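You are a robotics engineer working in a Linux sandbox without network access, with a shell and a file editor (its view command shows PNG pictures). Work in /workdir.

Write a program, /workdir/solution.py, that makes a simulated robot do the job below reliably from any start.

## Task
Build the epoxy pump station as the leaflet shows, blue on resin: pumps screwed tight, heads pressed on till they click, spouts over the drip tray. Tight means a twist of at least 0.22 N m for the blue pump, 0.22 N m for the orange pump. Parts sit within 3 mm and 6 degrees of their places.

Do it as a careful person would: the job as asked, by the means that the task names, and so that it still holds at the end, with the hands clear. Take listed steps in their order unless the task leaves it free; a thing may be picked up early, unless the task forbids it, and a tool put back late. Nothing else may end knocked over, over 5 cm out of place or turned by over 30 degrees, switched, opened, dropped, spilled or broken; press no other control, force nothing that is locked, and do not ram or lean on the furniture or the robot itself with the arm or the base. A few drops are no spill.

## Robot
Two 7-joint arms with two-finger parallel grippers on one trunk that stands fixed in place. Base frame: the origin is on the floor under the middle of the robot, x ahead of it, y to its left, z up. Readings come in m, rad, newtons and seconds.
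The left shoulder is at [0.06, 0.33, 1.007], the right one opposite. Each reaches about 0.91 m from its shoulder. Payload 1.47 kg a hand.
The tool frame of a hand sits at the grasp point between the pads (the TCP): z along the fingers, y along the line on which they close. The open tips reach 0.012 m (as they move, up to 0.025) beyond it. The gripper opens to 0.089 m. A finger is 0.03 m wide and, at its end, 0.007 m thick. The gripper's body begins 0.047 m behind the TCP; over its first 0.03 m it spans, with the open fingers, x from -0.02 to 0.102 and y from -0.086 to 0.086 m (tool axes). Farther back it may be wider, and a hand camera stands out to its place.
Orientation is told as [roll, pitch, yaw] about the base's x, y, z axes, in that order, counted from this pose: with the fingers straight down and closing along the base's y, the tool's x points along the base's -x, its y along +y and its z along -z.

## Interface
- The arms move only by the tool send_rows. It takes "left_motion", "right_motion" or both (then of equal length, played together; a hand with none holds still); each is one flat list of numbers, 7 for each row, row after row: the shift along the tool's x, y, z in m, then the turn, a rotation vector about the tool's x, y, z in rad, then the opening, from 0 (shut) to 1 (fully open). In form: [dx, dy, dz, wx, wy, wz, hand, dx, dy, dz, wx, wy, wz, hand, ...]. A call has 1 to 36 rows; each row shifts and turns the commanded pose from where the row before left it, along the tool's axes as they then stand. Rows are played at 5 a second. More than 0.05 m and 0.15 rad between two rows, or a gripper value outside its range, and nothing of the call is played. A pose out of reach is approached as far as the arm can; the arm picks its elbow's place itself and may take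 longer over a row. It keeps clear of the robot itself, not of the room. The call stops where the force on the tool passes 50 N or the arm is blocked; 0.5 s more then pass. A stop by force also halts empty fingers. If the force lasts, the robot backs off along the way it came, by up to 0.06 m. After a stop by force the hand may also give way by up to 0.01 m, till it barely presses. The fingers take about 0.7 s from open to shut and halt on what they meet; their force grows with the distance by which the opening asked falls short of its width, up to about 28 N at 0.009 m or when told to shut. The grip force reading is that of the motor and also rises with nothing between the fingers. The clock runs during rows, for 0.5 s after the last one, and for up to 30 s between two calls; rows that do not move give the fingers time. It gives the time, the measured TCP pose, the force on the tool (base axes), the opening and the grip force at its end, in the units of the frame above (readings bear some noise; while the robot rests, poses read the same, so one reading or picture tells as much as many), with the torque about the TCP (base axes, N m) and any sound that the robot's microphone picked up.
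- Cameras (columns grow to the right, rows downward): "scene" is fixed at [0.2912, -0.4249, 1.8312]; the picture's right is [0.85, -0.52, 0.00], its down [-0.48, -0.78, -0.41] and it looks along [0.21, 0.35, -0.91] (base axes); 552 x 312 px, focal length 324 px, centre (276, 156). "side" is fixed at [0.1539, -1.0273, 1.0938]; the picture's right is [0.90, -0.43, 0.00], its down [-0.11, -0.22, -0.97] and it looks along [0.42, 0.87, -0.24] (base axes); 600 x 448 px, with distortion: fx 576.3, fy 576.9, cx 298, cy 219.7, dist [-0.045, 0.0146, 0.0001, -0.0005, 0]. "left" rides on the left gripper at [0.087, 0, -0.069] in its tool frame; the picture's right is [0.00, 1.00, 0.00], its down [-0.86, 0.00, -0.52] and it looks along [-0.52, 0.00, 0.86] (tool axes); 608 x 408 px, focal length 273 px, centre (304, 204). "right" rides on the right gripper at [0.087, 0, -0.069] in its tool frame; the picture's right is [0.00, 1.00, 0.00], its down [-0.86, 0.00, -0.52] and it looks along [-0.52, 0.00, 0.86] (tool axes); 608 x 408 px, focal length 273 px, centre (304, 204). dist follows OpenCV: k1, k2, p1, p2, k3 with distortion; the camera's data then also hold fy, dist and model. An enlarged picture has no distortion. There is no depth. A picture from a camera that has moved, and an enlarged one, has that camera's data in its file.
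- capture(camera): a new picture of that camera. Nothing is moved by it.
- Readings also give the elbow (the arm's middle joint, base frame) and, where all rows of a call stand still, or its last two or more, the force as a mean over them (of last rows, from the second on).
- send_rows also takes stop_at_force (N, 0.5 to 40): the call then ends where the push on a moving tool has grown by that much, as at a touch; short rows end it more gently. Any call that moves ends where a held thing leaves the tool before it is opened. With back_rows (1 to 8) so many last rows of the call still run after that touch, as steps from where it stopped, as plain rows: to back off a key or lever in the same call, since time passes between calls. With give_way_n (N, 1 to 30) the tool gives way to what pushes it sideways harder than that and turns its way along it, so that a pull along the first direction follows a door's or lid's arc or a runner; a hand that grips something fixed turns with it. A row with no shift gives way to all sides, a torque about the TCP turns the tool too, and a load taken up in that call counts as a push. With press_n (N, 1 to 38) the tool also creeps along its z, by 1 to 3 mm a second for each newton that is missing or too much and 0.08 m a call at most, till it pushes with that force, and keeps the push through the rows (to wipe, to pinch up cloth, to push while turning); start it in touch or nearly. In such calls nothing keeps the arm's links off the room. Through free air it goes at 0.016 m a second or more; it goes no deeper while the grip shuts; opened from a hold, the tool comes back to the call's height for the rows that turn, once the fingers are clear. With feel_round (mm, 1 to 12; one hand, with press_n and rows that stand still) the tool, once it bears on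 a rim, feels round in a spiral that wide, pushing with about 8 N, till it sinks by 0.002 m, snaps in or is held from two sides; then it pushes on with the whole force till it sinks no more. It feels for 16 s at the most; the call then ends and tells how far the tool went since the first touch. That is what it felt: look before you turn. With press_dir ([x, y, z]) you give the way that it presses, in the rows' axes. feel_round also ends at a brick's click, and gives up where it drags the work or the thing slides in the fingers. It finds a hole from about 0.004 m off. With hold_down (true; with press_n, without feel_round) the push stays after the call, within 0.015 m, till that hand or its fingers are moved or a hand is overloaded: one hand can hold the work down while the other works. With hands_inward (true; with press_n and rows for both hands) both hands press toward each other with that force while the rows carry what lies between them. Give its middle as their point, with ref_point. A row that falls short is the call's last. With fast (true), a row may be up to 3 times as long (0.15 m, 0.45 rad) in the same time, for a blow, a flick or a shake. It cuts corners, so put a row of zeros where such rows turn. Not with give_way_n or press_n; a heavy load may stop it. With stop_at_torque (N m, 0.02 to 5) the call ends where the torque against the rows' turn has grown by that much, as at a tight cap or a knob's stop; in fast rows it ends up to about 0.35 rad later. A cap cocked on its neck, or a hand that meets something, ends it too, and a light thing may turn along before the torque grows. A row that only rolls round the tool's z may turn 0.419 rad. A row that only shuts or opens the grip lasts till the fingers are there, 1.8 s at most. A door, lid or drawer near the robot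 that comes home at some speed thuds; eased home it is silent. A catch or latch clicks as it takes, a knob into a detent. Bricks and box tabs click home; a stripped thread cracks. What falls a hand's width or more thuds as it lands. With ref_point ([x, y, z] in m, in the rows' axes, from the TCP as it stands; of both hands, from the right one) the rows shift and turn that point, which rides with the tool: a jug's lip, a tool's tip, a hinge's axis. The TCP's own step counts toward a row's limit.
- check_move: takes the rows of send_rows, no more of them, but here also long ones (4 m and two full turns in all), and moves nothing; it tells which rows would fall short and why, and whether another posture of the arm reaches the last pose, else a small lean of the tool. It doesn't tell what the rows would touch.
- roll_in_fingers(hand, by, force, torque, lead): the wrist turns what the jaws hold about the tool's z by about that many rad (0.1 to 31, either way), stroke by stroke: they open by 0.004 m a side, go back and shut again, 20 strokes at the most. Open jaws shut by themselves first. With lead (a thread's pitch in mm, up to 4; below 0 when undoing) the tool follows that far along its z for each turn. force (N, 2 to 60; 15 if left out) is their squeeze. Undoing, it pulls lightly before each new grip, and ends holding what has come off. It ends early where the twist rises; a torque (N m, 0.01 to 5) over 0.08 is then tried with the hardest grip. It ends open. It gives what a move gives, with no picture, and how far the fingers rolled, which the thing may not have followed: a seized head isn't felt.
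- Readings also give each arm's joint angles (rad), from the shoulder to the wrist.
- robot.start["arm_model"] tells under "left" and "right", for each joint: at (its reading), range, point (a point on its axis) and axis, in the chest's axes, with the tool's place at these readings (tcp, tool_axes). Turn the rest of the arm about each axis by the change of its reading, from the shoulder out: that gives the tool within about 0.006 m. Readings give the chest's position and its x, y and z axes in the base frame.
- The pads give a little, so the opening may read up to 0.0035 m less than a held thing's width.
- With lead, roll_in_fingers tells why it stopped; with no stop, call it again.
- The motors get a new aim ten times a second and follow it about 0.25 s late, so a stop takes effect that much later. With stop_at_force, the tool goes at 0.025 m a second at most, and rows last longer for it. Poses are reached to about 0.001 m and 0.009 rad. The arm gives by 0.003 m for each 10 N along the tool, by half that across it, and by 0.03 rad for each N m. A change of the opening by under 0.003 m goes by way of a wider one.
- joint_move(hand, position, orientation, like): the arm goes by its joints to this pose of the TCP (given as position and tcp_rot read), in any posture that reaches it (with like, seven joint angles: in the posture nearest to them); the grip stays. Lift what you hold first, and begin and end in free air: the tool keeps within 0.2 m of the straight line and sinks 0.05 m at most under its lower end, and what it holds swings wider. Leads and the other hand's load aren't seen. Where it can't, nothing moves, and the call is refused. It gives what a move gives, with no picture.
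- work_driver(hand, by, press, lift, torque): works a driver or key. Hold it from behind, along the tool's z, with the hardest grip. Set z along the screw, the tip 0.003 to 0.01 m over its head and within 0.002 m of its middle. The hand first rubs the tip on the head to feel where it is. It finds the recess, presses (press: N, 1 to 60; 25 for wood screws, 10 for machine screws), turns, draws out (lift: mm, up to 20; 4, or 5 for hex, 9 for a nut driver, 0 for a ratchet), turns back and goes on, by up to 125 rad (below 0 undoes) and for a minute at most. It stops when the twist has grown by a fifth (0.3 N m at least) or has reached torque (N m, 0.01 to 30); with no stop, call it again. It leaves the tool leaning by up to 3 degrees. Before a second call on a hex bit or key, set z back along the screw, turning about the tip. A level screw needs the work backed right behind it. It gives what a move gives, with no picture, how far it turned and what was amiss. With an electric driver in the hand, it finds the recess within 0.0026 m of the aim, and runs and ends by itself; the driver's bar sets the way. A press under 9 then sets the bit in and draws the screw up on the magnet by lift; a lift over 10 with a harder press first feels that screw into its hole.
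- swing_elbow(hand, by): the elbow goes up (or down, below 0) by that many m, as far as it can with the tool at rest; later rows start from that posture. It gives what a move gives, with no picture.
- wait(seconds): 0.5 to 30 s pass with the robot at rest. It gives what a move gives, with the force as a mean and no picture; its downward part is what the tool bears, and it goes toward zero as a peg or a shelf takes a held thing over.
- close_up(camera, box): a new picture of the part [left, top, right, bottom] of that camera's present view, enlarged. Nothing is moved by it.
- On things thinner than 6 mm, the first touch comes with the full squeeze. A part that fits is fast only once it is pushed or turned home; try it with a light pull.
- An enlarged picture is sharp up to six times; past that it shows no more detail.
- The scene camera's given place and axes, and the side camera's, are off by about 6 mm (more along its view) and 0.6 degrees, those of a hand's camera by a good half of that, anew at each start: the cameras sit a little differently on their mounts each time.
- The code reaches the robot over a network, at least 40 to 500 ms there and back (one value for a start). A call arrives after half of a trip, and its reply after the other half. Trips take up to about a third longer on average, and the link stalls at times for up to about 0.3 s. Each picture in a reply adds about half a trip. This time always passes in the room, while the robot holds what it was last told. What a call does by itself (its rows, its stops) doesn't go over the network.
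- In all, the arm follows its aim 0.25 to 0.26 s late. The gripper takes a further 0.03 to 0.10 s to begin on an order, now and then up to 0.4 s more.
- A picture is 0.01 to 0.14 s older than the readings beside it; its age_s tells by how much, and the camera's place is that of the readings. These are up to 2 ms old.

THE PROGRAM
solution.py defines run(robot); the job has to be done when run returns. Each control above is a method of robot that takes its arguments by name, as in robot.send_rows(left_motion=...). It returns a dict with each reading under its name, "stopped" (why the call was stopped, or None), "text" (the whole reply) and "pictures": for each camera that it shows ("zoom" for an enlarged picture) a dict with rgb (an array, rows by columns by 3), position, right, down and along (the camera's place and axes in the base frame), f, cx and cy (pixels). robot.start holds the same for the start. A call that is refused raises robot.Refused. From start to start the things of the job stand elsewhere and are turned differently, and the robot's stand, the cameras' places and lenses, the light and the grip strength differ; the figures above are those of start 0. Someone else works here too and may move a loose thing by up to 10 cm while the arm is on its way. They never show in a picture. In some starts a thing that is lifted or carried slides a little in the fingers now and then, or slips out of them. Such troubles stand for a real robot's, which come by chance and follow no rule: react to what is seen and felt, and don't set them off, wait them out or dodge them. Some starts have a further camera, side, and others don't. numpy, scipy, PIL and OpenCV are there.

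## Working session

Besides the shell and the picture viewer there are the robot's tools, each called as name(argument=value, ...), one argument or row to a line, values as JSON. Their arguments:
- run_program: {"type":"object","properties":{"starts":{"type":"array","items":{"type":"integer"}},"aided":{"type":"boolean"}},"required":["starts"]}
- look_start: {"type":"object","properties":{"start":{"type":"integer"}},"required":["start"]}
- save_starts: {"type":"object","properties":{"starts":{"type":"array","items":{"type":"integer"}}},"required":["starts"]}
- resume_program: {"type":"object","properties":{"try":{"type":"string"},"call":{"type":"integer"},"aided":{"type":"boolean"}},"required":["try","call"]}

Start 0 reads:
time: 0.0
left_position: [0.435, 0.158, 1.0685]
left_tcp_rot: [0.0, 0.0, 0.0]
left_wrist_force: [0.2, 0.1, 0.8]
left_wrist_torque: [0.03, -0.01, -0.03]
left_finger_gap: 0.0885
left_grasp_force: 0.1
left_joint angles: [0.696, -0.232, -0.234, 1.988, -0.054, 1.381, -2.662]
left_elbow: [0.0534, 0.3503, 1.2996]
right_position: [0.344, -0.6124, 1.093]
right_tcp_rot: [0.0, 0.0, 0.0]
right_wrist_force: [-1.0, 0.3, -0.4]
right_wrist_torque: [0.0, 0.01, 0.01]
right_finger_gap: 0.0888
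right_grasp_force: 0.0
right_joint angles: [-0.944, -0.264, 0.136, 1.951, 0.035, 1.452, 2.327]
right_elbow: [0.0507, -0.3073, 1.3011]
chest position: [0.0001, -0.0002, 1.007]
chest axes: [[1.0, 0.0004, 0.0], [-0.0004, 1.0, 0.0], [0.0, 0.0, 1.0]]
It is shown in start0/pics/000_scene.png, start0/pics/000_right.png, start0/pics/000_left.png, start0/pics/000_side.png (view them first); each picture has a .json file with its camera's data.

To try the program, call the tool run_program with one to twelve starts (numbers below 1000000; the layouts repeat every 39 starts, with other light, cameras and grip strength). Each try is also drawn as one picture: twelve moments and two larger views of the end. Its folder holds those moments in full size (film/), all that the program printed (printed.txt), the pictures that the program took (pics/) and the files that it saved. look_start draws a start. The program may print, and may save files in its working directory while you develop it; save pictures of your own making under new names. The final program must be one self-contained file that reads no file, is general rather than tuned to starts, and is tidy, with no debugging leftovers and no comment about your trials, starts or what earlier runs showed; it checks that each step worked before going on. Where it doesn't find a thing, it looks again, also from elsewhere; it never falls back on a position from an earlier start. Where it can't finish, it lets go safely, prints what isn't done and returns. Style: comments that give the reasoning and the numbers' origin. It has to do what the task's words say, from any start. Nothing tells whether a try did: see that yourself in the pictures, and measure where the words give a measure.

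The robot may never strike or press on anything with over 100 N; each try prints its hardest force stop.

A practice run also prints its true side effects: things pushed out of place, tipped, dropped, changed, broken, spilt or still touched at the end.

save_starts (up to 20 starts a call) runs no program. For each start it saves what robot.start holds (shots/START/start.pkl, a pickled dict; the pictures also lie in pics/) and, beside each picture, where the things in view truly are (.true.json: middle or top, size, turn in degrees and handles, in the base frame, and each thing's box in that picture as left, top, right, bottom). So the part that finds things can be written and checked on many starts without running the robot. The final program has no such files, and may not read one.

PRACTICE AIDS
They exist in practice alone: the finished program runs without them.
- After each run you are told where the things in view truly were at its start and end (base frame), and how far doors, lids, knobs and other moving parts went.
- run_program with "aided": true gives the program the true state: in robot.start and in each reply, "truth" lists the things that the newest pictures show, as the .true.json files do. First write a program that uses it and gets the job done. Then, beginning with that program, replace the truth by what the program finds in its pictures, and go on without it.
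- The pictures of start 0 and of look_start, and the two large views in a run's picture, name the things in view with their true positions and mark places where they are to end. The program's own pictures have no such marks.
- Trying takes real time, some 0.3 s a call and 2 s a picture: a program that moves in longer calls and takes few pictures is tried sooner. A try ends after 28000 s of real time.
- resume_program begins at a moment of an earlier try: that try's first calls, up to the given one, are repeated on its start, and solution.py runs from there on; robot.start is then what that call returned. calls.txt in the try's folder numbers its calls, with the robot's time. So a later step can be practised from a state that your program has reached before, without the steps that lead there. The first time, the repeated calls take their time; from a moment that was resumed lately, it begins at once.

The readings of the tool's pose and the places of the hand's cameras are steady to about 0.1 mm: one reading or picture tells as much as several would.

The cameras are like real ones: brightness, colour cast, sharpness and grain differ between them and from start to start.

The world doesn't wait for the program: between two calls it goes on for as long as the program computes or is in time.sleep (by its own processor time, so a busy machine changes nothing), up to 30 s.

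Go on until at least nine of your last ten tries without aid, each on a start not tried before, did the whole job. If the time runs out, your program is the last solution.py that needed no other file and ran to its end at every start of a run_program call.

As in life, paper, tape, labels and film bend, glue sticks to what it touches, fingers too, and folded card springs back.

```bash
cd /workdir; ls -laR . | head -50; cat start0/pics/*.json; nproc; python3 -c "import cv2, scipy, numpy; print(cv2.__version__, scipy.__version__, numpy.__version__)"
```

```text
.:
total 16
drwxr-xr-x  4 agent agent 4096 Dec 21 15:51 .
drwxr-xr-x 22 root  root  4096 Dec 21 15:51 ..
drwxr-xr-x  2 agent agent 4096 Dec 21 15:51 pics
drwxr-xr-x  3 agent agent 4096 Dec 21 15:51 start0

./pics:
total 8
drwxr-xr-x 2 agent agent 4096 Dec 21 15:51 .
drwxr-xr-x 4 agent agent 4096 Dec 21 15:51 ..

./start0:
total 12
drwxr-xr-x 3 agent agent 4096 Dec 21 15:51 .
drwxr-xr-x 4 agent agent 4096 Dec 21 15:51 ..
drwxr-xr-x 2 agent agent 4096 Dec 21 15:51 pics

./start0/pics:
total 1280
drwxr-xr-x 2 agent agent   4096 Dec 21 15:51 .
drwxr-xr-x 3 agent agent   4096 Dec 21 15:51 ..
-rw-r--r-- 1 agent agent    195 Jan  1  1970 000_left.json
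-rw-r--r-- 1 agent agent 340450 Jan  1  1970 000_left.png
-rw-r--r-- 1 agent agent    197 Jan  1  1970 000_right.json
-rw-r--r-- 1 agent agent 317427 Jan  1  1970 000_right.png
-rw-r--r-- 1 agent agent    197 Jan  1  1970 000_scene.json
-rw-r--r-- 1 agent agent 265421 Jan  1  1970 000_scene.png
-rw-r--r-- 1 agent agent    275 Jan  1  1970 000_side.json
-rw-r--r-- 1 agent agent 355775 Jan  1  1970 000_side.png
{"position": [0.3477, 0.158, 1.1379], "right": [-0.0008, 1.0, -0.001], "down": [0.8564, 0.0012, 0.5164], "along": [0.5164, -0.0005, -0.8564], "f": 273.1, "cx": 304.0, "cy": 204.0, "age_s": 0.023}{"position": [0.2566, -0.6126, 1.1615], "right": [-0.0002, 1.0, -0.0011], "down": [0.8563, 0.0007, 0.5165], "along": [0.5165, -0.0008, -0.8563], "f": 273.1, "cx": 304.0, "cy": 204.0, "age_s": 0.04}{"position": [0.2912, -0.4249, 1.8312], "right": [0.854, -0.5202, 0.0], "down": [-0.4753, -0.7804, -0.4064], "along": [0.2114, 0.347, -0.9137], "f": 324.4, "cx": 276.0, "cy": 156.0, "age_s": 0.089}{"position": [0.1539, -1.0273, 1.0938], "right": [0.9004, -0.435, 0.0], "down": [-0.1055, -0.2184, -0.9701], "along": [0.422, 0.8735, -0.2426], "f": 576.3, "cx": 298.0, "cy": 219.7, "fy": 576.9, "dist": [-0.045, 0.0146, 0.0001, -0.0005, 0], "model": "radial", "age_s": 0.082}2
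4.12.0 1.16.1 2.3.5
```

View /workdir/start0/pics/000_scene.png

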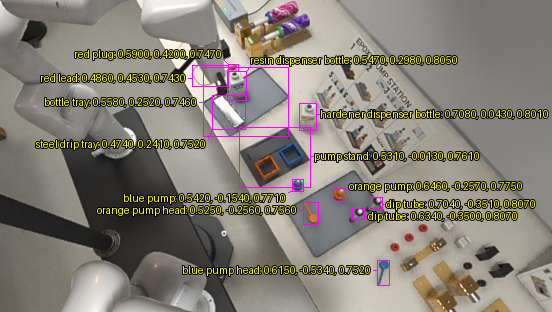

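View /workdir/start0/pics/000_right.png

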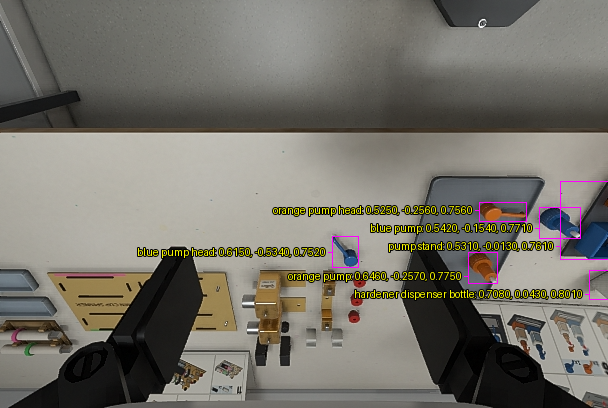

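View /workdir/start0/pics/000_left.png

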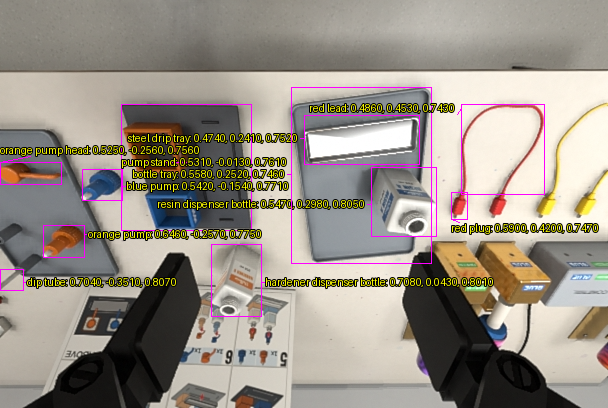

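View /workdir/start0/pics/000_side.png

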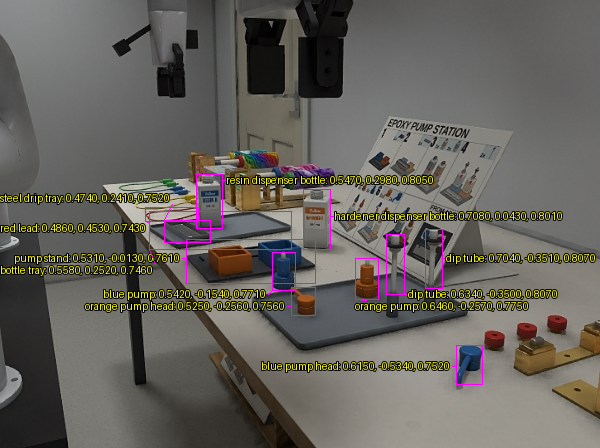

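```bash
cd /workdir; cat > solution.py <<'E'
import numpy as np
from PIL import Image
def run(robot):
    print({k:(v if k not in('pictures',) else list(v)) for k,v in robot.start.items()})
    for i,(cam,box) in enumerate([("side",[335,110,520,290]),("side",[370,115,450,200]),("side",[430,120,515,215]),("side",[335,175,430,260]),("side",[400,190,490,285]),("scene",[330,30,440,185]),("side",[140,170,340,300]),("side",[260,220,500,400])]):
        r=robot.close_up(camera=cam,box=box)
        print(r['text'])
E
```

```text
(no output)
```

run_program(
  starts=[0],
  aided=true,
)

```text
start 0: the program ran to its end; ended at 4 s after 8 calls; force stops 0; side effects: none; picture: runs/001_start0/film.png
truly, at the start (base frame, m): pump stand middle [0.531, -0.013, 0.761], turned 179.0 degrees; steel drip tray middle [0.474, 0.241, 0.752], turned -83.0 degrees; resin dispenser bottle middle [0.547, 0.298, 0.805], turned 82.0 degrees; dip tube middle [0.634, -0.35, 0.807], turned -90.0 degrees; hardener dispenser bottle middle [0.708, 0.043, 0.801], turned 55.0 degrees; dip tube middle [0.704, -0.351, 0.807], turned -90.0 degrees; blue pump middle [0.542, -0.154, 0.771], turned -57.0 degrees; blue pump head middle [0.615, -0.534, 0.752], turned -54.0 degrees; orange pump middle [0.646, -0.257, 0.775], turned 73.0 degrees; orange pump head middle [0.525, -0.256, 0.756], turned 175.0 degrees; bottle tray middle [0.558, 0.252, 0.746], turned -83.0 degrees; red lead middle [0.486, 0.453, 0.743]; red plug middle [0.59, 0.42, 0.747], turned -90.0 degrees
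truly, at the end (base frame, m): pump stand middle [0.531, -0.013, 0.761], turned 179.0 degrees; steel drip tray middle [0.474, 0.241, 0.752], turned -83.0 degrees; resin dispenser bottle middle [0.547, 0.298, 0.805], turned 82.0 degrees; dip tube middle [0.634, -0.35, 0.807], turned -90.0 degrees; hardener dispenser bottle middle [0.708, 0.043, 0.801], turned 55.0 degrees; dip tube middle [0.704, -0.351, 0.807], turned -90.0 degrees; blue pump middle [0.542, -0.154, 0.771], turned -57.0 degrees; blue pump head middle [0.615, -0.534, 0.752], turned -54.0 degrees; orange pump middle [0.646, -0.257, 0.775], turned 73.0 degrees; orange pump head middle [0.525, -0.256, 0.756], turned 175.0 degrees; bottle tray middle [0.558, 0.252, 0.746], turned -83.0 degrees; red lead middle [0.486, 0.453, 0.743]; red plug middle [0.59, 0.42, 0.747], turned -90.0 degrees
 0.024], 'yaw': 175.0, 'tilt': 0, 'foot_top_z': [0.744, 0.768]}, {'name': 'bottle tray', 'centre': [0.558, 0.252, 0.746], 'size': [0.19, 0.29, 0.013], 'yaw': -83.0, 'tilt': 0, 'foot_top_z': [0.74, 0.753]}, {'name': 'red lead', 'centre': [0.486, 0.453, 0.743], 'corners': [[0.438, 0.495, 0.742], [0.439, 0.412, 0.742], [0.567, 0.42, 0.747], [0.567, 0.486, 0.747]], 'top_z': 0.747}, {'name': 'red plug', 'centre': [0.59, 0.42, 0.747], 'size': [0.015, 0.015, 0.05], 'yaw': -90.0, 'tilt': 90, 'foot_top_z': [0.74, 0.755]}], 'pictures': ['scene', 'right', 'left', 'side'], 'arm_model': {'left': {'at': [0.69621, -0.23248, -0.23387, 1.98723, -0.05445, 1.3809, -2.6625], 'range': [[-3.05433, 3.05433], [-2.02458, 2.05949], [-3.05433, 3.05433], [-0.05236, 3.15905], [-3.05433, 3.05433], [-1.65806, 3.10669], [-3.05433, 3.05433]], 'point': [[0.06, 0.33, 0.0], [0.06, 0.33, 0.0], [0.0082, 0.3733, 0.2851], [0.0542, 0.3507, 0.2969], [0.3676, 0.1928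, 0.3083], [0.3676, 0.1928, 0.3083], [0.4351, 0.1578, 0.2113]], 'axis': [[0.0, 0.0, -1.0], [0.6413, 0.7673, 0.0], [0.1767, -0.1477, -0.9731], [0.4509, 0.891, -0.0534], [-0.8716, 0.4524, 0.1887], [0.4607, 0.8876, 0.0], [-0.0001, 0.0, 1.0]], 'slides': [False, False, False, False, False, False, False], 'tcp': [0.4351, 0.1578, 0.0615], 'tool_axes': [[-1.0, -0.0004, -0.0001], [-0.0004, 1.0, 0.0], [0.0001, 0.0, -1.0]]}, 'right': {'at': [-0.94352, -0.26354, 0.13648, 1.95145, 0.0356, 1.45142, 2.32565], 'range': [[-3.05433, 3.05433], [-2.02458, 2.05949], [-3.05433, 3.05433], [-0.05236, 3.15905], [-3.05433, 3.05433], [-1.65806, 3.10669], [-3.05433, 3.05433]], 'point': [[0.06, -0.33, 0.0], [0.06, -0.33, 0.0], [0.0152, -0.2682, 0.2829], [0.0504, -0.3046, 0.2964], [0.2918, -0.5572, 0.3326], [0.2918, -0.5572, 0.3326], [0.3439, -0.6125, 0.2356]], 'axis': [[0.0, 0.0, 1.0], [0.8097, 0.5869, 0.0], [-0.1529, 0.211, 0.9655], [0.725, 0.6878, -0.0355], [0.6803, -0.7232, -0.119], [0.7284, 0.6852, -0.0001], [0.0, -0.0001, -1.0]], 'slides': [False, False, False, False, False, False, False], 'tcp': [0.3439, -0.6125, 0.0858], 'tool_axes': [[-1.0, 0.0, 0.0], [0.0, 1.0, -0.0001], [0.0, -0.0001, -1.0]]}}}
2.46 times; it has an f, cx and cy of its own
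5.23 times; it has an f, cx and cy of its own
4.67 times; it has an f, cx and cy of its own
5.25 times; it has an f, cx and cy of its own
4.68 times; it has an f, cx and cy of its own
2.01 times; it has an f, cx and cy of its own
2.99 times; it has an f, cx and cy of its own
2.46 times; it has an f, cx and cy of its own
```

save_starts(
  starts=[0,1,2,3,4,5,6,7,8,9,10,11,12,13,14,15,16,17,18,19],
)

```text
shots/0: start.pkl, pics/000_scene.true.json, pics/000_right.true.json, pics/000_left.true.json, pics/000_side.true.json
shots/1: start.pkl, pics/000_scene.true.json, pics/000_right.true.json, pics/000_left.true.json, pics/000_side.true.json
shots/2: start.pkl, pics/000_scene.true.json, pics/000_right.true.json, pics/000_left.true.json, pics/000_side.true.json
shots/3: start.pkl, pics/000_scene.true.json, pics/000_right.true.json, pics/000_left.true.json, pics/000_side.true.json
shots/4: start.pkl, pics/000_scene.true.json, pics/000_right.true.json, pics/000_left.true.json, pics/000_side.true.json
shots/5: start.pkl, pics/000_scene.true.json, pics/000_right.true.json, pics/000_left.true.json, pics/000_side.true.json
shots/6: start.pkl, pics/000_scene.true.json, pics/000_right.true.json, pics/000_left.true.json, pics/000_side.true.json
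shots/7: start.pkl, pics/000_scene.true.json, pics/000_right.true.json, pics/000_left.true.json, pics/000_side.true.json
shots/8: start.pkl, pics/000_scene.true.json, pics/000_right.true.json, pics/000_left.true.json, pics/000_side.true.json
shots/9: start.pkl, pics/000_scene.true.json, pics/000_right.true.json, pics/000_left.true.json, pics/000_side.true.json
shots/10: start.pkl, pics/000_scene.true.json, pics/000_right.true.json, pics/000_left.true.json, pics/000_side.true.json
shots/11: start.pkl, pics/000_scene.true.json, pics/000_right.true.json, pics/000_left.true.json, pics/000_side.true.json
shots/12: start.pkl, pics/000_scene.true.json, pics/000_right.true.json, pics/000_left.true.json, pics/000_side.true.json
shots/13: start.pkl, pics/000_scene.true.json, pics/000_right.true.json, pics/000_left.true.json, pics/000_side.true.json
shots/14: start.pkl, pics/000_scene.true.json, pics/000_right.true.json, pics/000_left.true.json, pics/000_side.true.json
shots/15: start.pkl, pics/000_scene.true.json, pics/000_right.true.json, pics/000_left.true.json, pics/000_side.true.json
shots/16: start.pkl, pics/000_scene.true.json, pics/000_right.true.json, pics/000_left.true.json, pics/000_side.true.json
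shots/17: start.pkl, pics/000_scene.true.json, pics/000_right.true.json, pics/000_left.true.json, pics/000_side.true.json
shots/18: start.pkl, pics/000_scene.true.json, pics/000_right.true.json, pics/000_left.true.json, pics/000_side.true.json
shots/19: start.pkl, pics/000_scene.true.json, pics/000_right.true.json, pics/000_left.true.json, pics/000_side.true.json
```

```bash
cd /workdir; ls runs/001_start0 runs/001_start0/pics; cat runs/001_start0/printed.txt | head -c 6000; echo; cat shots/0/pics/000_side.true.json; ls shots/*/pics | head -30
```

```text
runs/001_start0:
calls.txt
film
film.png
pics
printed.txt
solution.py

runs/001_start0/pics:
000_left.json
000_left.png
000_right.json
000_right.png
000_scene.json
000_scene.png
000_side.json
000_side.png
001_zoom.json
001_zoom.png
002_zoom.json
002_zoom.png
003_zoom.json
003_zoom.png
004_zoom.json
004_zoom.png
005_zoom.json
005_zoom.png
006_zoom.json
006_zoom.png
007_zoom.json
007_zoom.png
008_zoom.json
008_zoom.png
{'stopped': None, 'text': 'time: 0.0\nleft_position: [0.435, 0.158, 1.0685]\nleft_tcp_rot: [0.0, 0.0, 0.0]\nleft_wrist_force: [0.2, 0.1, 0.8]\nleft_wrist_torque: [0.03, -0.01, -0.03]\nleft_finger_gap: 0.0885\nleft_grasp_force: 0.1\nleft_joint angles: [0.696, -0.232, -0.234, 1.988, -0.054, 1.381, -2.662]\nleft_elbow: [0.0534, 0.3503, 1.2996]\nright_position: [0.344, -0.6124, 1.093]\nright_tcp_rot: [0.0, 0.0, 0.0]\nright_wrist_force: [-1.0, 0.3, -0.4]\nright_wrist_torque: [0.0, 0.01, 0.01]\nright_finger_gap: 0.0888\nright_grasp_force: 0.0\nright_joint angles: [-0.944, -0.264, 0.136, 1.951, 0.035, 1.452, 2.327]\nright_elbow: [0.0507, -0.3073, 1.3011]\nchest position: [0.0001, -0.0002, 1.007]\nchest axes: [[1.0, 0.0004, 0.0], [-0.0004, 1.0, 0.0], [0.0, 0.0, 1.0]]', 'time': 0.0, 'left_position': [0.435, 0.158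, 1.0685], 'left_tcp_rot': [0.0, 0.0, 0.0], 'left_wrist_force': [0.2, 0.1, 0.8], 'left_wrist_torque': [0.03, -0.01, -0.03], 'left_finger_gap': 0.0885, 'left_grasp_force': 0.1, 'left_joint angles': [0.696, -0.232, -0.234, 1.988, -0.054, 1.381, -2.662], 'left_elbow': [0.0534, 0.3503, 1.2996], 'right_position': [0.344, -0.6124, 1.093], 'right_tcp_rot': [0.0, 0.0, 0.0], 'right_wrist_force': [-1.0, 0.3, -0.4], 'right_wrist_torque': [0.0, 0.01, 0.01], 'right_finger_gap': 0.0888, 'right_grasp_force': 0.0, 'right_joint angles': [-0.944, -0.264, 0.136, 1.951, 0.035, 1.452, 2.327], 'right_elbow': [0.0507, -0.3073, 1.3011], 'chest position': [0.0001, -0.0002, 1.007], 'chest axes': [[1.0, 0.0004, 0.0], [-0.0004, 1.0, 0.0], [0.0, 0.0, 1.0]], 'truth': [{'name': 'pump stand', 'centre': [0.531, -0.013, 0.761], 'size': [0.21, 0.16, 0.043], 'yaw': 179.0, 'tilt': 0, 'foot_top_z': [0.74, 0.783]}, {'name': 'steel drip tray', 'centre': [0.474, 0.241, 0.752], 'size': [0.16, 0.05, 0.016], 'yaw': -83.0, 'tilt': 0, 'foot_top_z': [0.744, 0.76]}, {'name': 'resin dispenser bottle', 'centre': [0.547, 0.298, 0.805], 'size': [0.052, 0.052, 0.123], 'yaw': 82.0, 'tilt': 0, 'foot_top_z': [0.744, 0.867]}, {'name': 'dip tube', 'centre': [0.634, -0.35, 0.807], 'size': [0.026, 0.026, 0.127], 'yaw': -90.0, 'tilt': 0, 'foot_top_z': [0.744, 0.871]}, {'name': 'hardener dispenser bottle', 'centre': [0.708, 0.043, 0.801], 'size': [0.052, 0.052, 0.123], 'yaw': 55.0, 'tilt': 0, 'foot_top_z': [0.74, 0.863]}, {'name': 'dip tube', 'centre': [0.704, -0.351, 0.807], 'size': [0.026, 0.026, 0.127], 'yaw': -90.0, 'tilt': 0, 'foot_top_z': [0.744, 0.871]}, {'name': 'blue pump', 'centre': [0.542, -0.154, 0.771], 'size': [0.037, 0.037, 0.062], 'yaw': -57.0, 'tilt': 0, 'foot_top_z': [0.74, 0.801]}, {'name': 'blue pump head', 'centre':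 [0.615, -0.534, 0.752], 'size': [0.028, 0.079, 0.024], 'yaw': -54.0, 'tilt': 0, 'foot_top_z': [0.74, 0.764]}, {'name': 'orange pump', 'centre': [0.646, -0.257, 0.775], 'size': [0.037, 0.037, 0.062], 'yaw': 73.0, 'tilt': 0, 'foot_top_z': [0.744, 0.805]}, {'name': 'orange pump head', 'centre': [0.525, -0.256, 0.756], 'size': [0.028, 0.079, 0.024], 'yaw': 175.0, 'tilt': 0, 'foot_top_z': [0.744, 0.768]}, {'name': 'bottle tray', 'centre': [0.558, 0.252, 0.746], 'size': [0.19, 0.29, 0.013], 'yaw': -83.0, 'tilt': 0, 'foot_top_z': [0.74, 0.753]}, {'name': 'red lead', 'centre': [0.486, 0.453, 0.743], 'corners': [[0.438, 0.495, 0.742], [0.439, 0.412, 0.742], [0.567, 0.42, 0.747], [0.567, 0.486, 0.747]], 'top_z': 0.747}, {'name': 'red plug', 'centre': [0.59, 0.42, 0.747], 'size': [0.015, 0.015, 0.05], 'yaw': -90.0, 'tilt': 90, 'foot_top_z': [0.74, 0.755]}], 'pictures': ['scene', 'right', 'left', 'side'], 'arm_model': {'left': {'at': [0.69621, -0.23248, -0.23387, 1.98723, -0.05445, 1.3809, -2.6625], 'range': [[-3.05433, 3.05433], [-2.02458, 2.05949], [-3.05433, 3.05433], [-0.05236, 3.15905], [-3.05433, 3.05433], [-1.65806, 3.10669], [-3.05433, 3.05433]], 'point': [[0.06, 0.33, 0.0], [0.06, 0.33, 0.0], [0.0082, 0.3733, 0.2851], [0.0542, 0.3507, 0.2969], [0.3676, 0.1928, 0.3083], [0.3676, 0.1928, 0.3083], [0.4351, 0.1578, 0.2113]], 'axis': [[0.0, 0.0, -1.0], [0.6413, 0.7673, 0.0], [0.1767, -0.1477, -0.9731], [0.4509, 0.891, -0.0534], [-0.8716, 0.4524, 0.1887], [0.4607, 0.8876, 0.0], [-0.0001, 0.0, 1.0]], 'slides': [False, False, False, False, False, False, False], 'tcp': [0.4351, 0.1578, 0.0615], 'tool_axes': [[-1.0, -0.0004, -0.0001], [-0.0004, 1.0, 0.0], [0.0001, 0.0, -1.0]]}, 'right': {'at': [-0.94352, -0.26354, 0.13648, 1.95145, 0.0356, 1.45142, 2.32565], 'range': [[-3.05433, 3.05433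], [-2.02458, 2.05949], [-3.05433, 3.05433], [-0.05236, 3.15905], [-3.05433, 3.05433], [-1.65806, 3.10669], [-3.05433, 3.05433]], 'point': [[0.06, -0.33, 0.0], [0.06, -0.33, 0.0], [0.0152, -0.2682, 0.2829], [0.0504, -0.3046, 0.2964], [0.2918, -0.5572, 0.3326], [0.2918, -0.5572, 0.3326], [0.3439, -0.6125, 0.2356]], 'axis': [[0.0, 0.0, 1.0], [0.8097, 0.5869, 0.0], [-0.1529, 0.211, 0.9655], [0.725, 0.6878, -0.0355], [0.6803, -0.7232, -0.119], [0.7284, 0.6852, -0.0001], [0.0, -0.0001, -1.0]], 'slides': [False, False, False, False, False, False, False], 'tcp': [0.3439, -0.6125, 0.0858], 'tool_axes': [[-1.0, 0.0, 0.0], [0.0, 1.0, -0.0001], [0.0, -0.0001, -1.0]]}}}
2.46 times; it has an f, cx and cy of its own
5.23 times; it has an f, cx and cy of its own
4.67 times; it has an f, cx and cy of its own
5.25 times; it has an f, cx and cy of its own
4.68 times; it has an f, cx and cy of its own
2.01 times; it has an f, cx and cy of its own
2.99 times; it has an f, cx and cy of its own
2.46 times; it has an f, cx and cy of its own

{"time_s": 0.0, "things": [{"name": "pump stand", "centre": [0.531, -0.013, 0.761], "size": [0.21, 0.16, 0.043], "yaw": 179.0, "tilt": 0, "foot_top_z": [0.74, 0.783], "box": [186, 239, 315, 283]}, {"name": "steel drip tray", "centre": [0.474, 0.241, 0.752], "size": [0.16, 0.05, 0.016], "yaw": -83.0, "tilt": 0, "foot_top_z": [0.744, 0.76], "box": [164, 220, 210, 242]}, {"name": "resin dispenser bottle", "centre": [0.547, 0.298, 0.805], "size": [0.052, 0.052, 0.123], "yaw": 82.0, "tilt": 0, "foot_top_z": [0.744, 0.867], "box": [196, 174, 222, 228]}, {"name": "dip tube", "centre": [0.634, -0.35, 0.807], "size": [0.026, 0.026, 0.127], "yaw": -90.0, "tilt": 0, "foot_top_z": [0.744, 0.871], "box": [386, 234, 404, 294]}, {"name": "hardener dispenser bottle", "centre":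 [0.708, 0.043, 0.801], "size": [0.052, 0.052, 0.123], "yaw": 55.0, "tilt": 0, "foot_top_z": [0.74, 0.863], "box": [303, 189, 330, 249]}, {"name": "dip tube", "centre": [0.704, -0.351, 0.807], "size": [0.026, 0.026, 0.127], "yaw": -90.0, "tilt": 0, "foot_top_z": [0.744, 0.871], "box": [425, 229, 442, 288]}, {"name": "blue pump", "centre": [0.542, -0.154, 0.771], "size": [0.037, 0.037, 0.062], "yaw": -57.0, "tilt": 0, "foot_top_z": [0.74, 0.801], "box": [272, 252, 295, 290]}, {"name": "blue pump head", "centre": [0.615, -0.534, 0.752], "size": [0.028, 0.079, 0.024], "yaw": -54.0, "tilt": 0, "foot_top_z": [0.74, 0.764], "box": [456, 345, 482, 384]}, {"name": "orange pump", "centre": [0.646, -0.257, 0.775], "size": [0.037, 0.037, 0.062], "yaw": 73.0, "tilt": 0, "foot_top_z": [0.744, 0.805], "box": [355, 258, 378, 299]}, {"name": "orange pump head", "centre": [0.525, -0.256, 0.756], "size": [0.028, 0.079, 0.024], "yaw": 175.0, "tilt": 0, "foot_top_z": [0.744, 0.768], "box": [291, 287, 315, 315]}, {"name": "bottle tray", "centre": [0.558, 0.252, 0.746], "size": [0.19, 0.29, 0.013], "yaw": -83.0, "tilt": 0, "foot_top_z": [0.74, 0.753], "box": [149, 211, 291, 249]}, {"name": "red lead", "centre": [0.486, 0.453, 0.743], "corners": [[0.438, 0.495, 0.742], [0.439, 0.412, 0.742], [0.567, 0.42, 0.747], [0.567, 0.486, 0.747]], "top_z": 0.747, "box": [145, 207, 198, 221]}, {"name": "red plug", "centre": [0.59, 0.42, 0.747], "size": [0.015, 0.015, 0.05], "yaw": -90.0, "tilt": 90, "foot_top_z": [0.74, 0.755]}]}shots/0/pics:
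000_left.json
000_left.png
000_left.true.json
000_right.json
000_right.png
000_right.true.json
000_scene.json
000_scene.png
000_scene.true.json
000_side.json
000_side.png
000_side.true.json

shots/1/pics:
000_left.json
000_left.png
000_left.true.json
000_right.json
000_right.png
000_right.true.json
000_scene.json
000_scene.png
000_scene.true.json
000_side.json
000_side.png
000_side.true.json

shots/10/pics:
000_left.json
```

View /workdir/runs/001_start0/pics/001_zoom.png

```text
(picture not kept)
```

View /workdir/runs/001_start0/pics/007_zoom.png

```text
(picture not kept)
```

View /workdir/runs/001_start0/pics/008_zoom.png

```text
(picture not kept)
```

View /workdir/runs/001_start0/film.png

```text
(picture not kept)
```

```bash
cd /workdir; cat > mont.py <<'E'
import sys, pickle, numpy as np
from PIL import Image, ImageDraw
def mont(ims, cols, out, scale=1.0, labels=None):
    ims=[Image.fromarray(i) if isinstance(i,np.ndarray) else i for i in ims]
    w=int(max(i.width for i in ims)*scale); h=int(max(i.height for i in ims)*scale)
    rows=(len(ims)+cols-1)//cols
    M=Image.new('RGB',(w*cols,h*rows))
    for k,i in enumerate(ims):
        j=i.convert('RGB').resize((int(i.width*scale),int(i.height*scale)),Image.LANCZOS)
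        if labels: ImageDraw.Draw(j).text((3,3),str(labels[k]),fill=(255,255,0))
        M.paste(j,((k%cols)*w,(k//cols)*h))
    M.save(out)
if __name__=='__main__':
    out=sys.argv[1]; cols=int(sys.argv[2]); sc=float(sys.argv[3]); fs=sys.argv[4:]
    mont([Image.open(f) for f in fs],cols,out,sc,[f.split('/')[-1] for f in fs])
E
mkdir -p tmp; python3 - <<'E'
import pickle
from mont import mont
S=[pickle.load(open(f'shots/{i}/start.pkl','rb')) for i in range(20)]
mont([s['pictures']['scene']['rgb'] for s in S[:12]],3,'tmp/m1.png',1,list(range(12)))
mont([s['pictures']['scene']['rgb'] for s in S[12:]],3,'tmp/m2.png',1,list(range(12,20)))
import json
for i,s in enumerate(S):
    print(i,list(s['pictures']),s['left_position'],s['right_position'],s['chest position'],s['chest axes'][0], s['pictures']['scene']['position'], s['pictures']['scene']['f'], s['pictures']['left']['f'])
    T={}
    import glob
    for f in glob.glob(f'shots/{i}/pics/*.true.json'):
        for t in json.load(open(f))['things']:
            T[(t['name'],tuple(t['centre']))]=t
    for k in sorted(T):
        t=T[k]
        if i<4: print('    ',t['name'],t['centre'],t.get('size'),t.get('yaw'),t.get('tilt'),t.get('foot_top_z'))
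E
```

```text
0 ['scene', 'right', 'left', 'side'] [0.435, 0.158, 1.0685] [0.344, -0.6124, 1.093] [0.0001, -0.0002, 1.007] [1.0, 0.0004, 0.0] [ 0.2912 -0.4249  1.8312] 324.4 273.1
     blue pump [0.542, -0.154, 0.771] [0.037, 0.037, 0.062] -57.0 0 [0.74, 0.801]
     blue pump head [0.615, -0.534, 0.752] [0.028, 0.079, 0.024] -54.0 0 [0.74, 0.764]
     bottle tray [0.558, 0.252, 0.746] [0.19, 0.29, 0.013] -83.0 0 [0.74, 0.753]
     dip tube [0.634, -0.35, 0.807] [0.026, 0.026, 0.127] -90.0 0 [0.744, 0.871]
     dip tube [0.704, -0.351, 0.807] [0.026, 0.026, 0.127] -90.0 0 [0.744, 0.871]
     hardener dispenser bottle [0.708, 0.043, 0.801] [0.052, 0.052, 0.123] 55.0 0 [0.74, 0.863]
     orange pump [0.646, -0.257, 0.775] [0.037, 0.037, 0.062] 73.0 0 [0.744, 0.805]
     orange pump head [0.525, -0.256, 0.756] [0.028, 0.079, 0.024] 175.0 0 [0.744, 0.768]
     pump stand [0.531, -0.013, 0.761] [0.21, 0.16, 0.043] 179.0 0 [0.74, 0.783]
     red lead [0.486, 0.453, 0.743] None None None None
     red plug [0.59, 0.42, 0.747] [0.015, 0.015, 0.05] -90.0 90 [0.74, 0.755]
     resin dispenser bottle [0.547, 0.298, 0.805] [0.052, 0.052, 0.123] 82.0 0 [0.744, 0.867]
     steel drip tray [0.474, 0.241, 0.752] [0.16, 0.05, 0.016] -83.0 0 [0.744, 0.76]
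1 ['scene', 'right', 'left', 'side'] [0.4576, 0.0704, 1.0486] [0.3072, -0.6449, 1.0457] [-0.0001, -0.0002, 1.0071] [1.0, 0.0004, 0.0] [ 0.2287 -0.3584  1.7869] 335.1 273.1
     blue pump [0.47, -0.269, 0.771] [0.037, 0.037, 0.062] 6.0 0 [0.74, 0.801]
     blue pump head [0.587, -0.502, 0.752] [0.028, 0.079, 0.024] -157.0 0 [0.74, 0.764]
     bottle tray [0.637, 0.114, 0.746] [0.19, 0.29, 0.013] -89.0 0 [0.74, 0.753]
     dip tube [0.673, -0.46, 0.807] [0.026, 0.026, 0.127] -91.0 0 [0.744, 0.871]
     dip tube [0.743, -0.462, 0.807] [0.026, 0.026, 0.127] -91.0 0 [0.744, 0.871]
     hardener dispenser bottle [0.728, 0.132, 0.805] [0.052, 0.052, 0.123] 167.0 0 [0.744, 0.867]
     orange pump [0.53, -0.229, 0.771] [0.037, 0.037, 0.062] -10.0 0 [0.74, 0.801]
     orange pump head [0.786, -0.41, 0.756] [0.028, 0.079, 0.024] 83.0 0 [0.744, 0.768]
     pump stand [0.679, -0.176, 0.761] [0.21, 0.16, 0.043] -81.0 0 [0.74, 0.783]
     red lead [0.536, 0.353, 0.743] None None None None
     red plug [0.64, 0.32, 0.747] [0.015, 0.015, 0.05] -90.0 90 [0.74, 0.755]
     resin dispenser bottle [0.639, 0.126, 0.805] [0.052, 0.052, 0.123] 136.0 0 [0.744, 0.867]
     steel drip tray [0.51, -0.069, 0.748] [0.16, 0.05, 0.016] -96.0 0 [0.74, 0.756]
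2 ['scene', 'right', 'left', 'side'] [0.5045, 0.1044, 1.0287] [0.3042, -0.6474, 1.0457] [-0.0001, -0.0001, 1.0072] [1.0, 0.0004, 0.0] [ 0.1722 -0.1128  1.8606] 415.0 273.1
     blue pump [0.444, -0.274, 0.775] [0.037, 0.037, 0.062] 81.0 0 [0.744, 0.805]
     blue pump head [0.331, -0.148, 0.752] [0.028, 0.079, 0.024] -163.0 0 [0.74, 0.764]
     bottle tray [0.477, 0.259, 0.746] [0.19, 0.29, 0.013] -81.0 0 [0.74, 0.753]
     dip tube [0.515, -0.36, 0.807] [0.026, 0.026, 0.127] -90.0 0 [0.744, 0.871]
     dip tube [0.585, -0.36, 0.807] [0.026, 0.026, 0.127] -90.0 0 [0.744, 0.871]
     hardener dispenser bottle [0.536, 0.236, 0.805] [0.052, 0.052, 0.123] 115.0 0 [0.744, 0.867]
     orange pump [0.654, -0.374, 0.771] [0.037, 0.037, 0.062] -136.0 0 [0.74, 0.801]
     orange pump head [0.409, -0.08, 0.752] [0.028, 0.079, 0.024] -143.0 0 [0.74, 0.764]
     pump stand [0.567, -0.073, 0.761] [0.21, 0.16, 0.043] -96.0 0 [0.74, 0.783]
     pump station leaflet [0.785, -0.053, 0.873] [0.42, 0.193, 0.265] -89.0 0 [0.74, 1.005]
     red plug [0.49, 0.42, 0.747] [0.015, 0.015, 0.05] -90.0 90 [0.74, 0.755]
     resin dispenser bottle [0.358, 0.037, 0.801] [0.052, 0.052, 0.123] 41.0 0 [0.74, 0.863]
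     spinner motor [0.605, -0.671, 0.788] [0.124, 0.048, 0.096] -90.0 0 [0.74, 0.836]
     steel drip tray [0.394, 0.245, 0.752] [0.16, 0.05, 0.016] -81.0 0 [0.744, 0.76]
     thumb nut [0.6, -0.495, 0.75] [0.026, 0.025, 0.02] -90.0 0 [0.74, 0.76]
3 ['scene', 'right', 'left', 'side'] [0.4525, 0.0969, 1.0346] [0.3844, -0.2575, 1.076] [-0.0001, -0.0, 1.0069] [1.0, 0.0004, 0.0] [0.2782 0.2131 1.7378] 292.8 273.1
     blue pump [0.723, -0.377, 0.771] [0.037, 0.037, 0.062] -58.0 0 [0.74, 0.801]
     blue pump head [0.414, -0.353, 0.757] [0.028, 0.079, 0.024] -35.0 2 [0.744, 0.77]
     bottle tray [0.531, 0.223, 0.746] [0.19, 0.29, 0.013] -71.0 0 [0.74, 0.753]
     dip tube [0.565, -0.36, 0.807] [0.026, 0.026, 0.127] -90.0 0 [0.744, 0.871]
     dip tube [0.635, -0.36, 0.807] [0.026, 0.026, 0.127] -90.0 0 [0.744, 0.871]
     hardener dispenser bottle [0.613, 0.239, 0.805] [0.052, 0.052, 0.123] 123.0 0 [0.744, 0.867]
     orange pump [0.68, -0.144, 0.771] [0.037, 0.037, 0.062] 27.0 0 [0.74, 0.801]
     orange pump head [0.544, -0.465, 0.752] [0.028, 0.079, 0.024] 96.0 0 [0.74, 0.764]
     pump stand [0.517, -0.089, 0.761] [0.21, 0.16, 0.043] 4.0 0 [0.74, 0.783]
     pump tray [0.535, -0.31, 0.76] [0.19, 0.29, 0.04] -90.0 0 [0.74, 0.78]
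     red plug [0.54, 0.42, 0.747] [0.015, 0.015, 0.05] -90.0 90 [0.74, 0.755]
     resin dispenser bottle [0.398, 0.066, 0.801] [0.052, 0.052, 0.123] -74.0 0 [0.74, 0.863]
     steel drip tray [0.45, 0.196, 0.752] [0.16, 0.05, 0.016] -71.0 0 [0.744, 0.76]
4 ['scene', 'right', 'left', 'side'] [0.4039, 0.2258, 1.0792] [0.4326, -0.1644, 1.038] [-0.0001, -0.0, 1.0071] [1.0, 0.0004, 0.0] [6.1360e-01 1.7000e-03 1.8472e+00] 324.9 273.1
5 ['scene', 'right', 'left', 'side'] [0.4286, 0.1744, 1.0216] [0.4454, -0.2568, 0.9868] [0.0001, 0.0001, 1.0071] [1.0, 0.0004, 0.0] [0.3237 0.1699 1.7846] 364.5 273.1
6 ['scene', 'right', 'left', 'side'] [0.3972, 0.2374, 1.0922] [0.4518, -0.1004, 1.0444] [-0.0001, -0.0, 1.0071] [1.0, 0.0, 0.0] [0.5421 0.1184 2.1561] 428.6 273.1
7 ['scene', 'right', 'left', 'side'] [0.4864, 0.2207, 1.0039] [0.5994, -0.277, 0.9897] [-0.0, -0.0001, 1.007] [1.0, 0.0004, 0.0] [ 0.2734 -0.1416  1.8225] 413.1 273.1
8 ['scene', 'right', 'left', 'side'] [0.4625, 0.0168, 1.0603] [0.4104, -0.3417, 1.0208] [-0.0, -0.0, 1.0071] [1.0, 0.0004, 0.0] [ 0.7259 -0.0036  1.7909] 342.7 273.1
9 ['scene', 'right', 'left', 'side'] [0.4537, 0.091, 0.9973] [0.4584, -0.369, 1.0422] [0.0002, -0.0, 1.0071] [1.0, 0.0, 0.0] [0.3052 0.1473 1.7886] 412.2 273.1
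10 ['scene', 'right', 'left', 'side'] [0.4552, 0.0841, 1.0237] [0.3794, -0.2644, 1.0905] [-0.0, -0.0, 1.0071] [1.0, 0.0004, 0.0] [ 0.3933 -0.0621  1.7393] 343.9 273.1
11 ['scene', 'right', 'left', 'side'] [0.4303, 0.1708, 1.0614] [0.4123, -0.2097, 1.0761] [-0.0, 0.0001, 1.007] [1.0, 0.0004, 0.0] [ 0.2148 -0.2783  2.1344] 428.6 273.1
12 ['scene', 'right', 'left', 'side'] [0.4323, 0.1646, 1.0247] [0.3517, -0.6044, 1.0135] [-0.0001, -0.0, 1.007] [1.0, 0.0004, 0.0] [ 0.1594 -0.1635  1.8245] 411.7 273.1
13 ['scene', 'right', 'left', 'side'] [0.4477, 0.1167, 1.0564] [0.4912, -0.2597, 1.0066] [0.0002, 0.0001, 1.0069] [1.0, 0.0004, 0.0] [ 0.6329 -0.217   1.8232] 249.3 273.1
14 ['scene', 'right', 'left', 'side'] [0.4091, 0.2167, 1.0289] [0.4774, -0.2106, 0.9885] [-0.0001, 0.0001, 1.007] [1.0, 0.0004, 0.0] [0.5628 0.0663 2.176 ] 428.6 273.1
15 ['scene', 'right', 'left', 'side'] [0.431, 0.1684, 1.0342] [0.4208, -0.1924, 1.0324] [0.0, 0.0, 1.007] [1.0, 0.0004, 0.0] [ 0.6805 -0.3469  1.7793] 321.7 273.1
16 ['scene', 'right', 'left', 'side'] [0.3577, 0.1595, 1.0892] [0.4404, -0.1428, 1.0634] [-0.0001, 0.0001, 1.007] [1.0, 0.0004, 0.0] [ 0.7114 -0.1995  1.741 ] 271.4 273.1
17 ['scene', 'right', 'left', 'side'] [0.5537, 0.2006, 0.985] [0.4276, -0.1771, 0.9994] [0.0001, -0.0001, 1.0069] [1.0, 0.0004, 0.0] [ 0.7617 -0.0918  1.7901] 428.6 273.1
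18 ['scene', 'right', 'left', 'side'] [0.3907, 0.0264, 1.0934] [0.3664, -0.2828, 1.0851] [-0.0001, -0.0, 1.007] [1.0, 0.0004, 0.0] [ 0.5718 -0.2073  1.8797] 316.6 273.1
19 ['scene', 'right', 'left', 'side'] [0.4384, 0.1486, 1.0645] [0.4282, -0.1758, 1.0651] [-0.0002, 0.0001, 1.007] [1.0, 0.0004, 0.0] [ 0.6367 -0.1709  1.7308] 264.4 273.1
```

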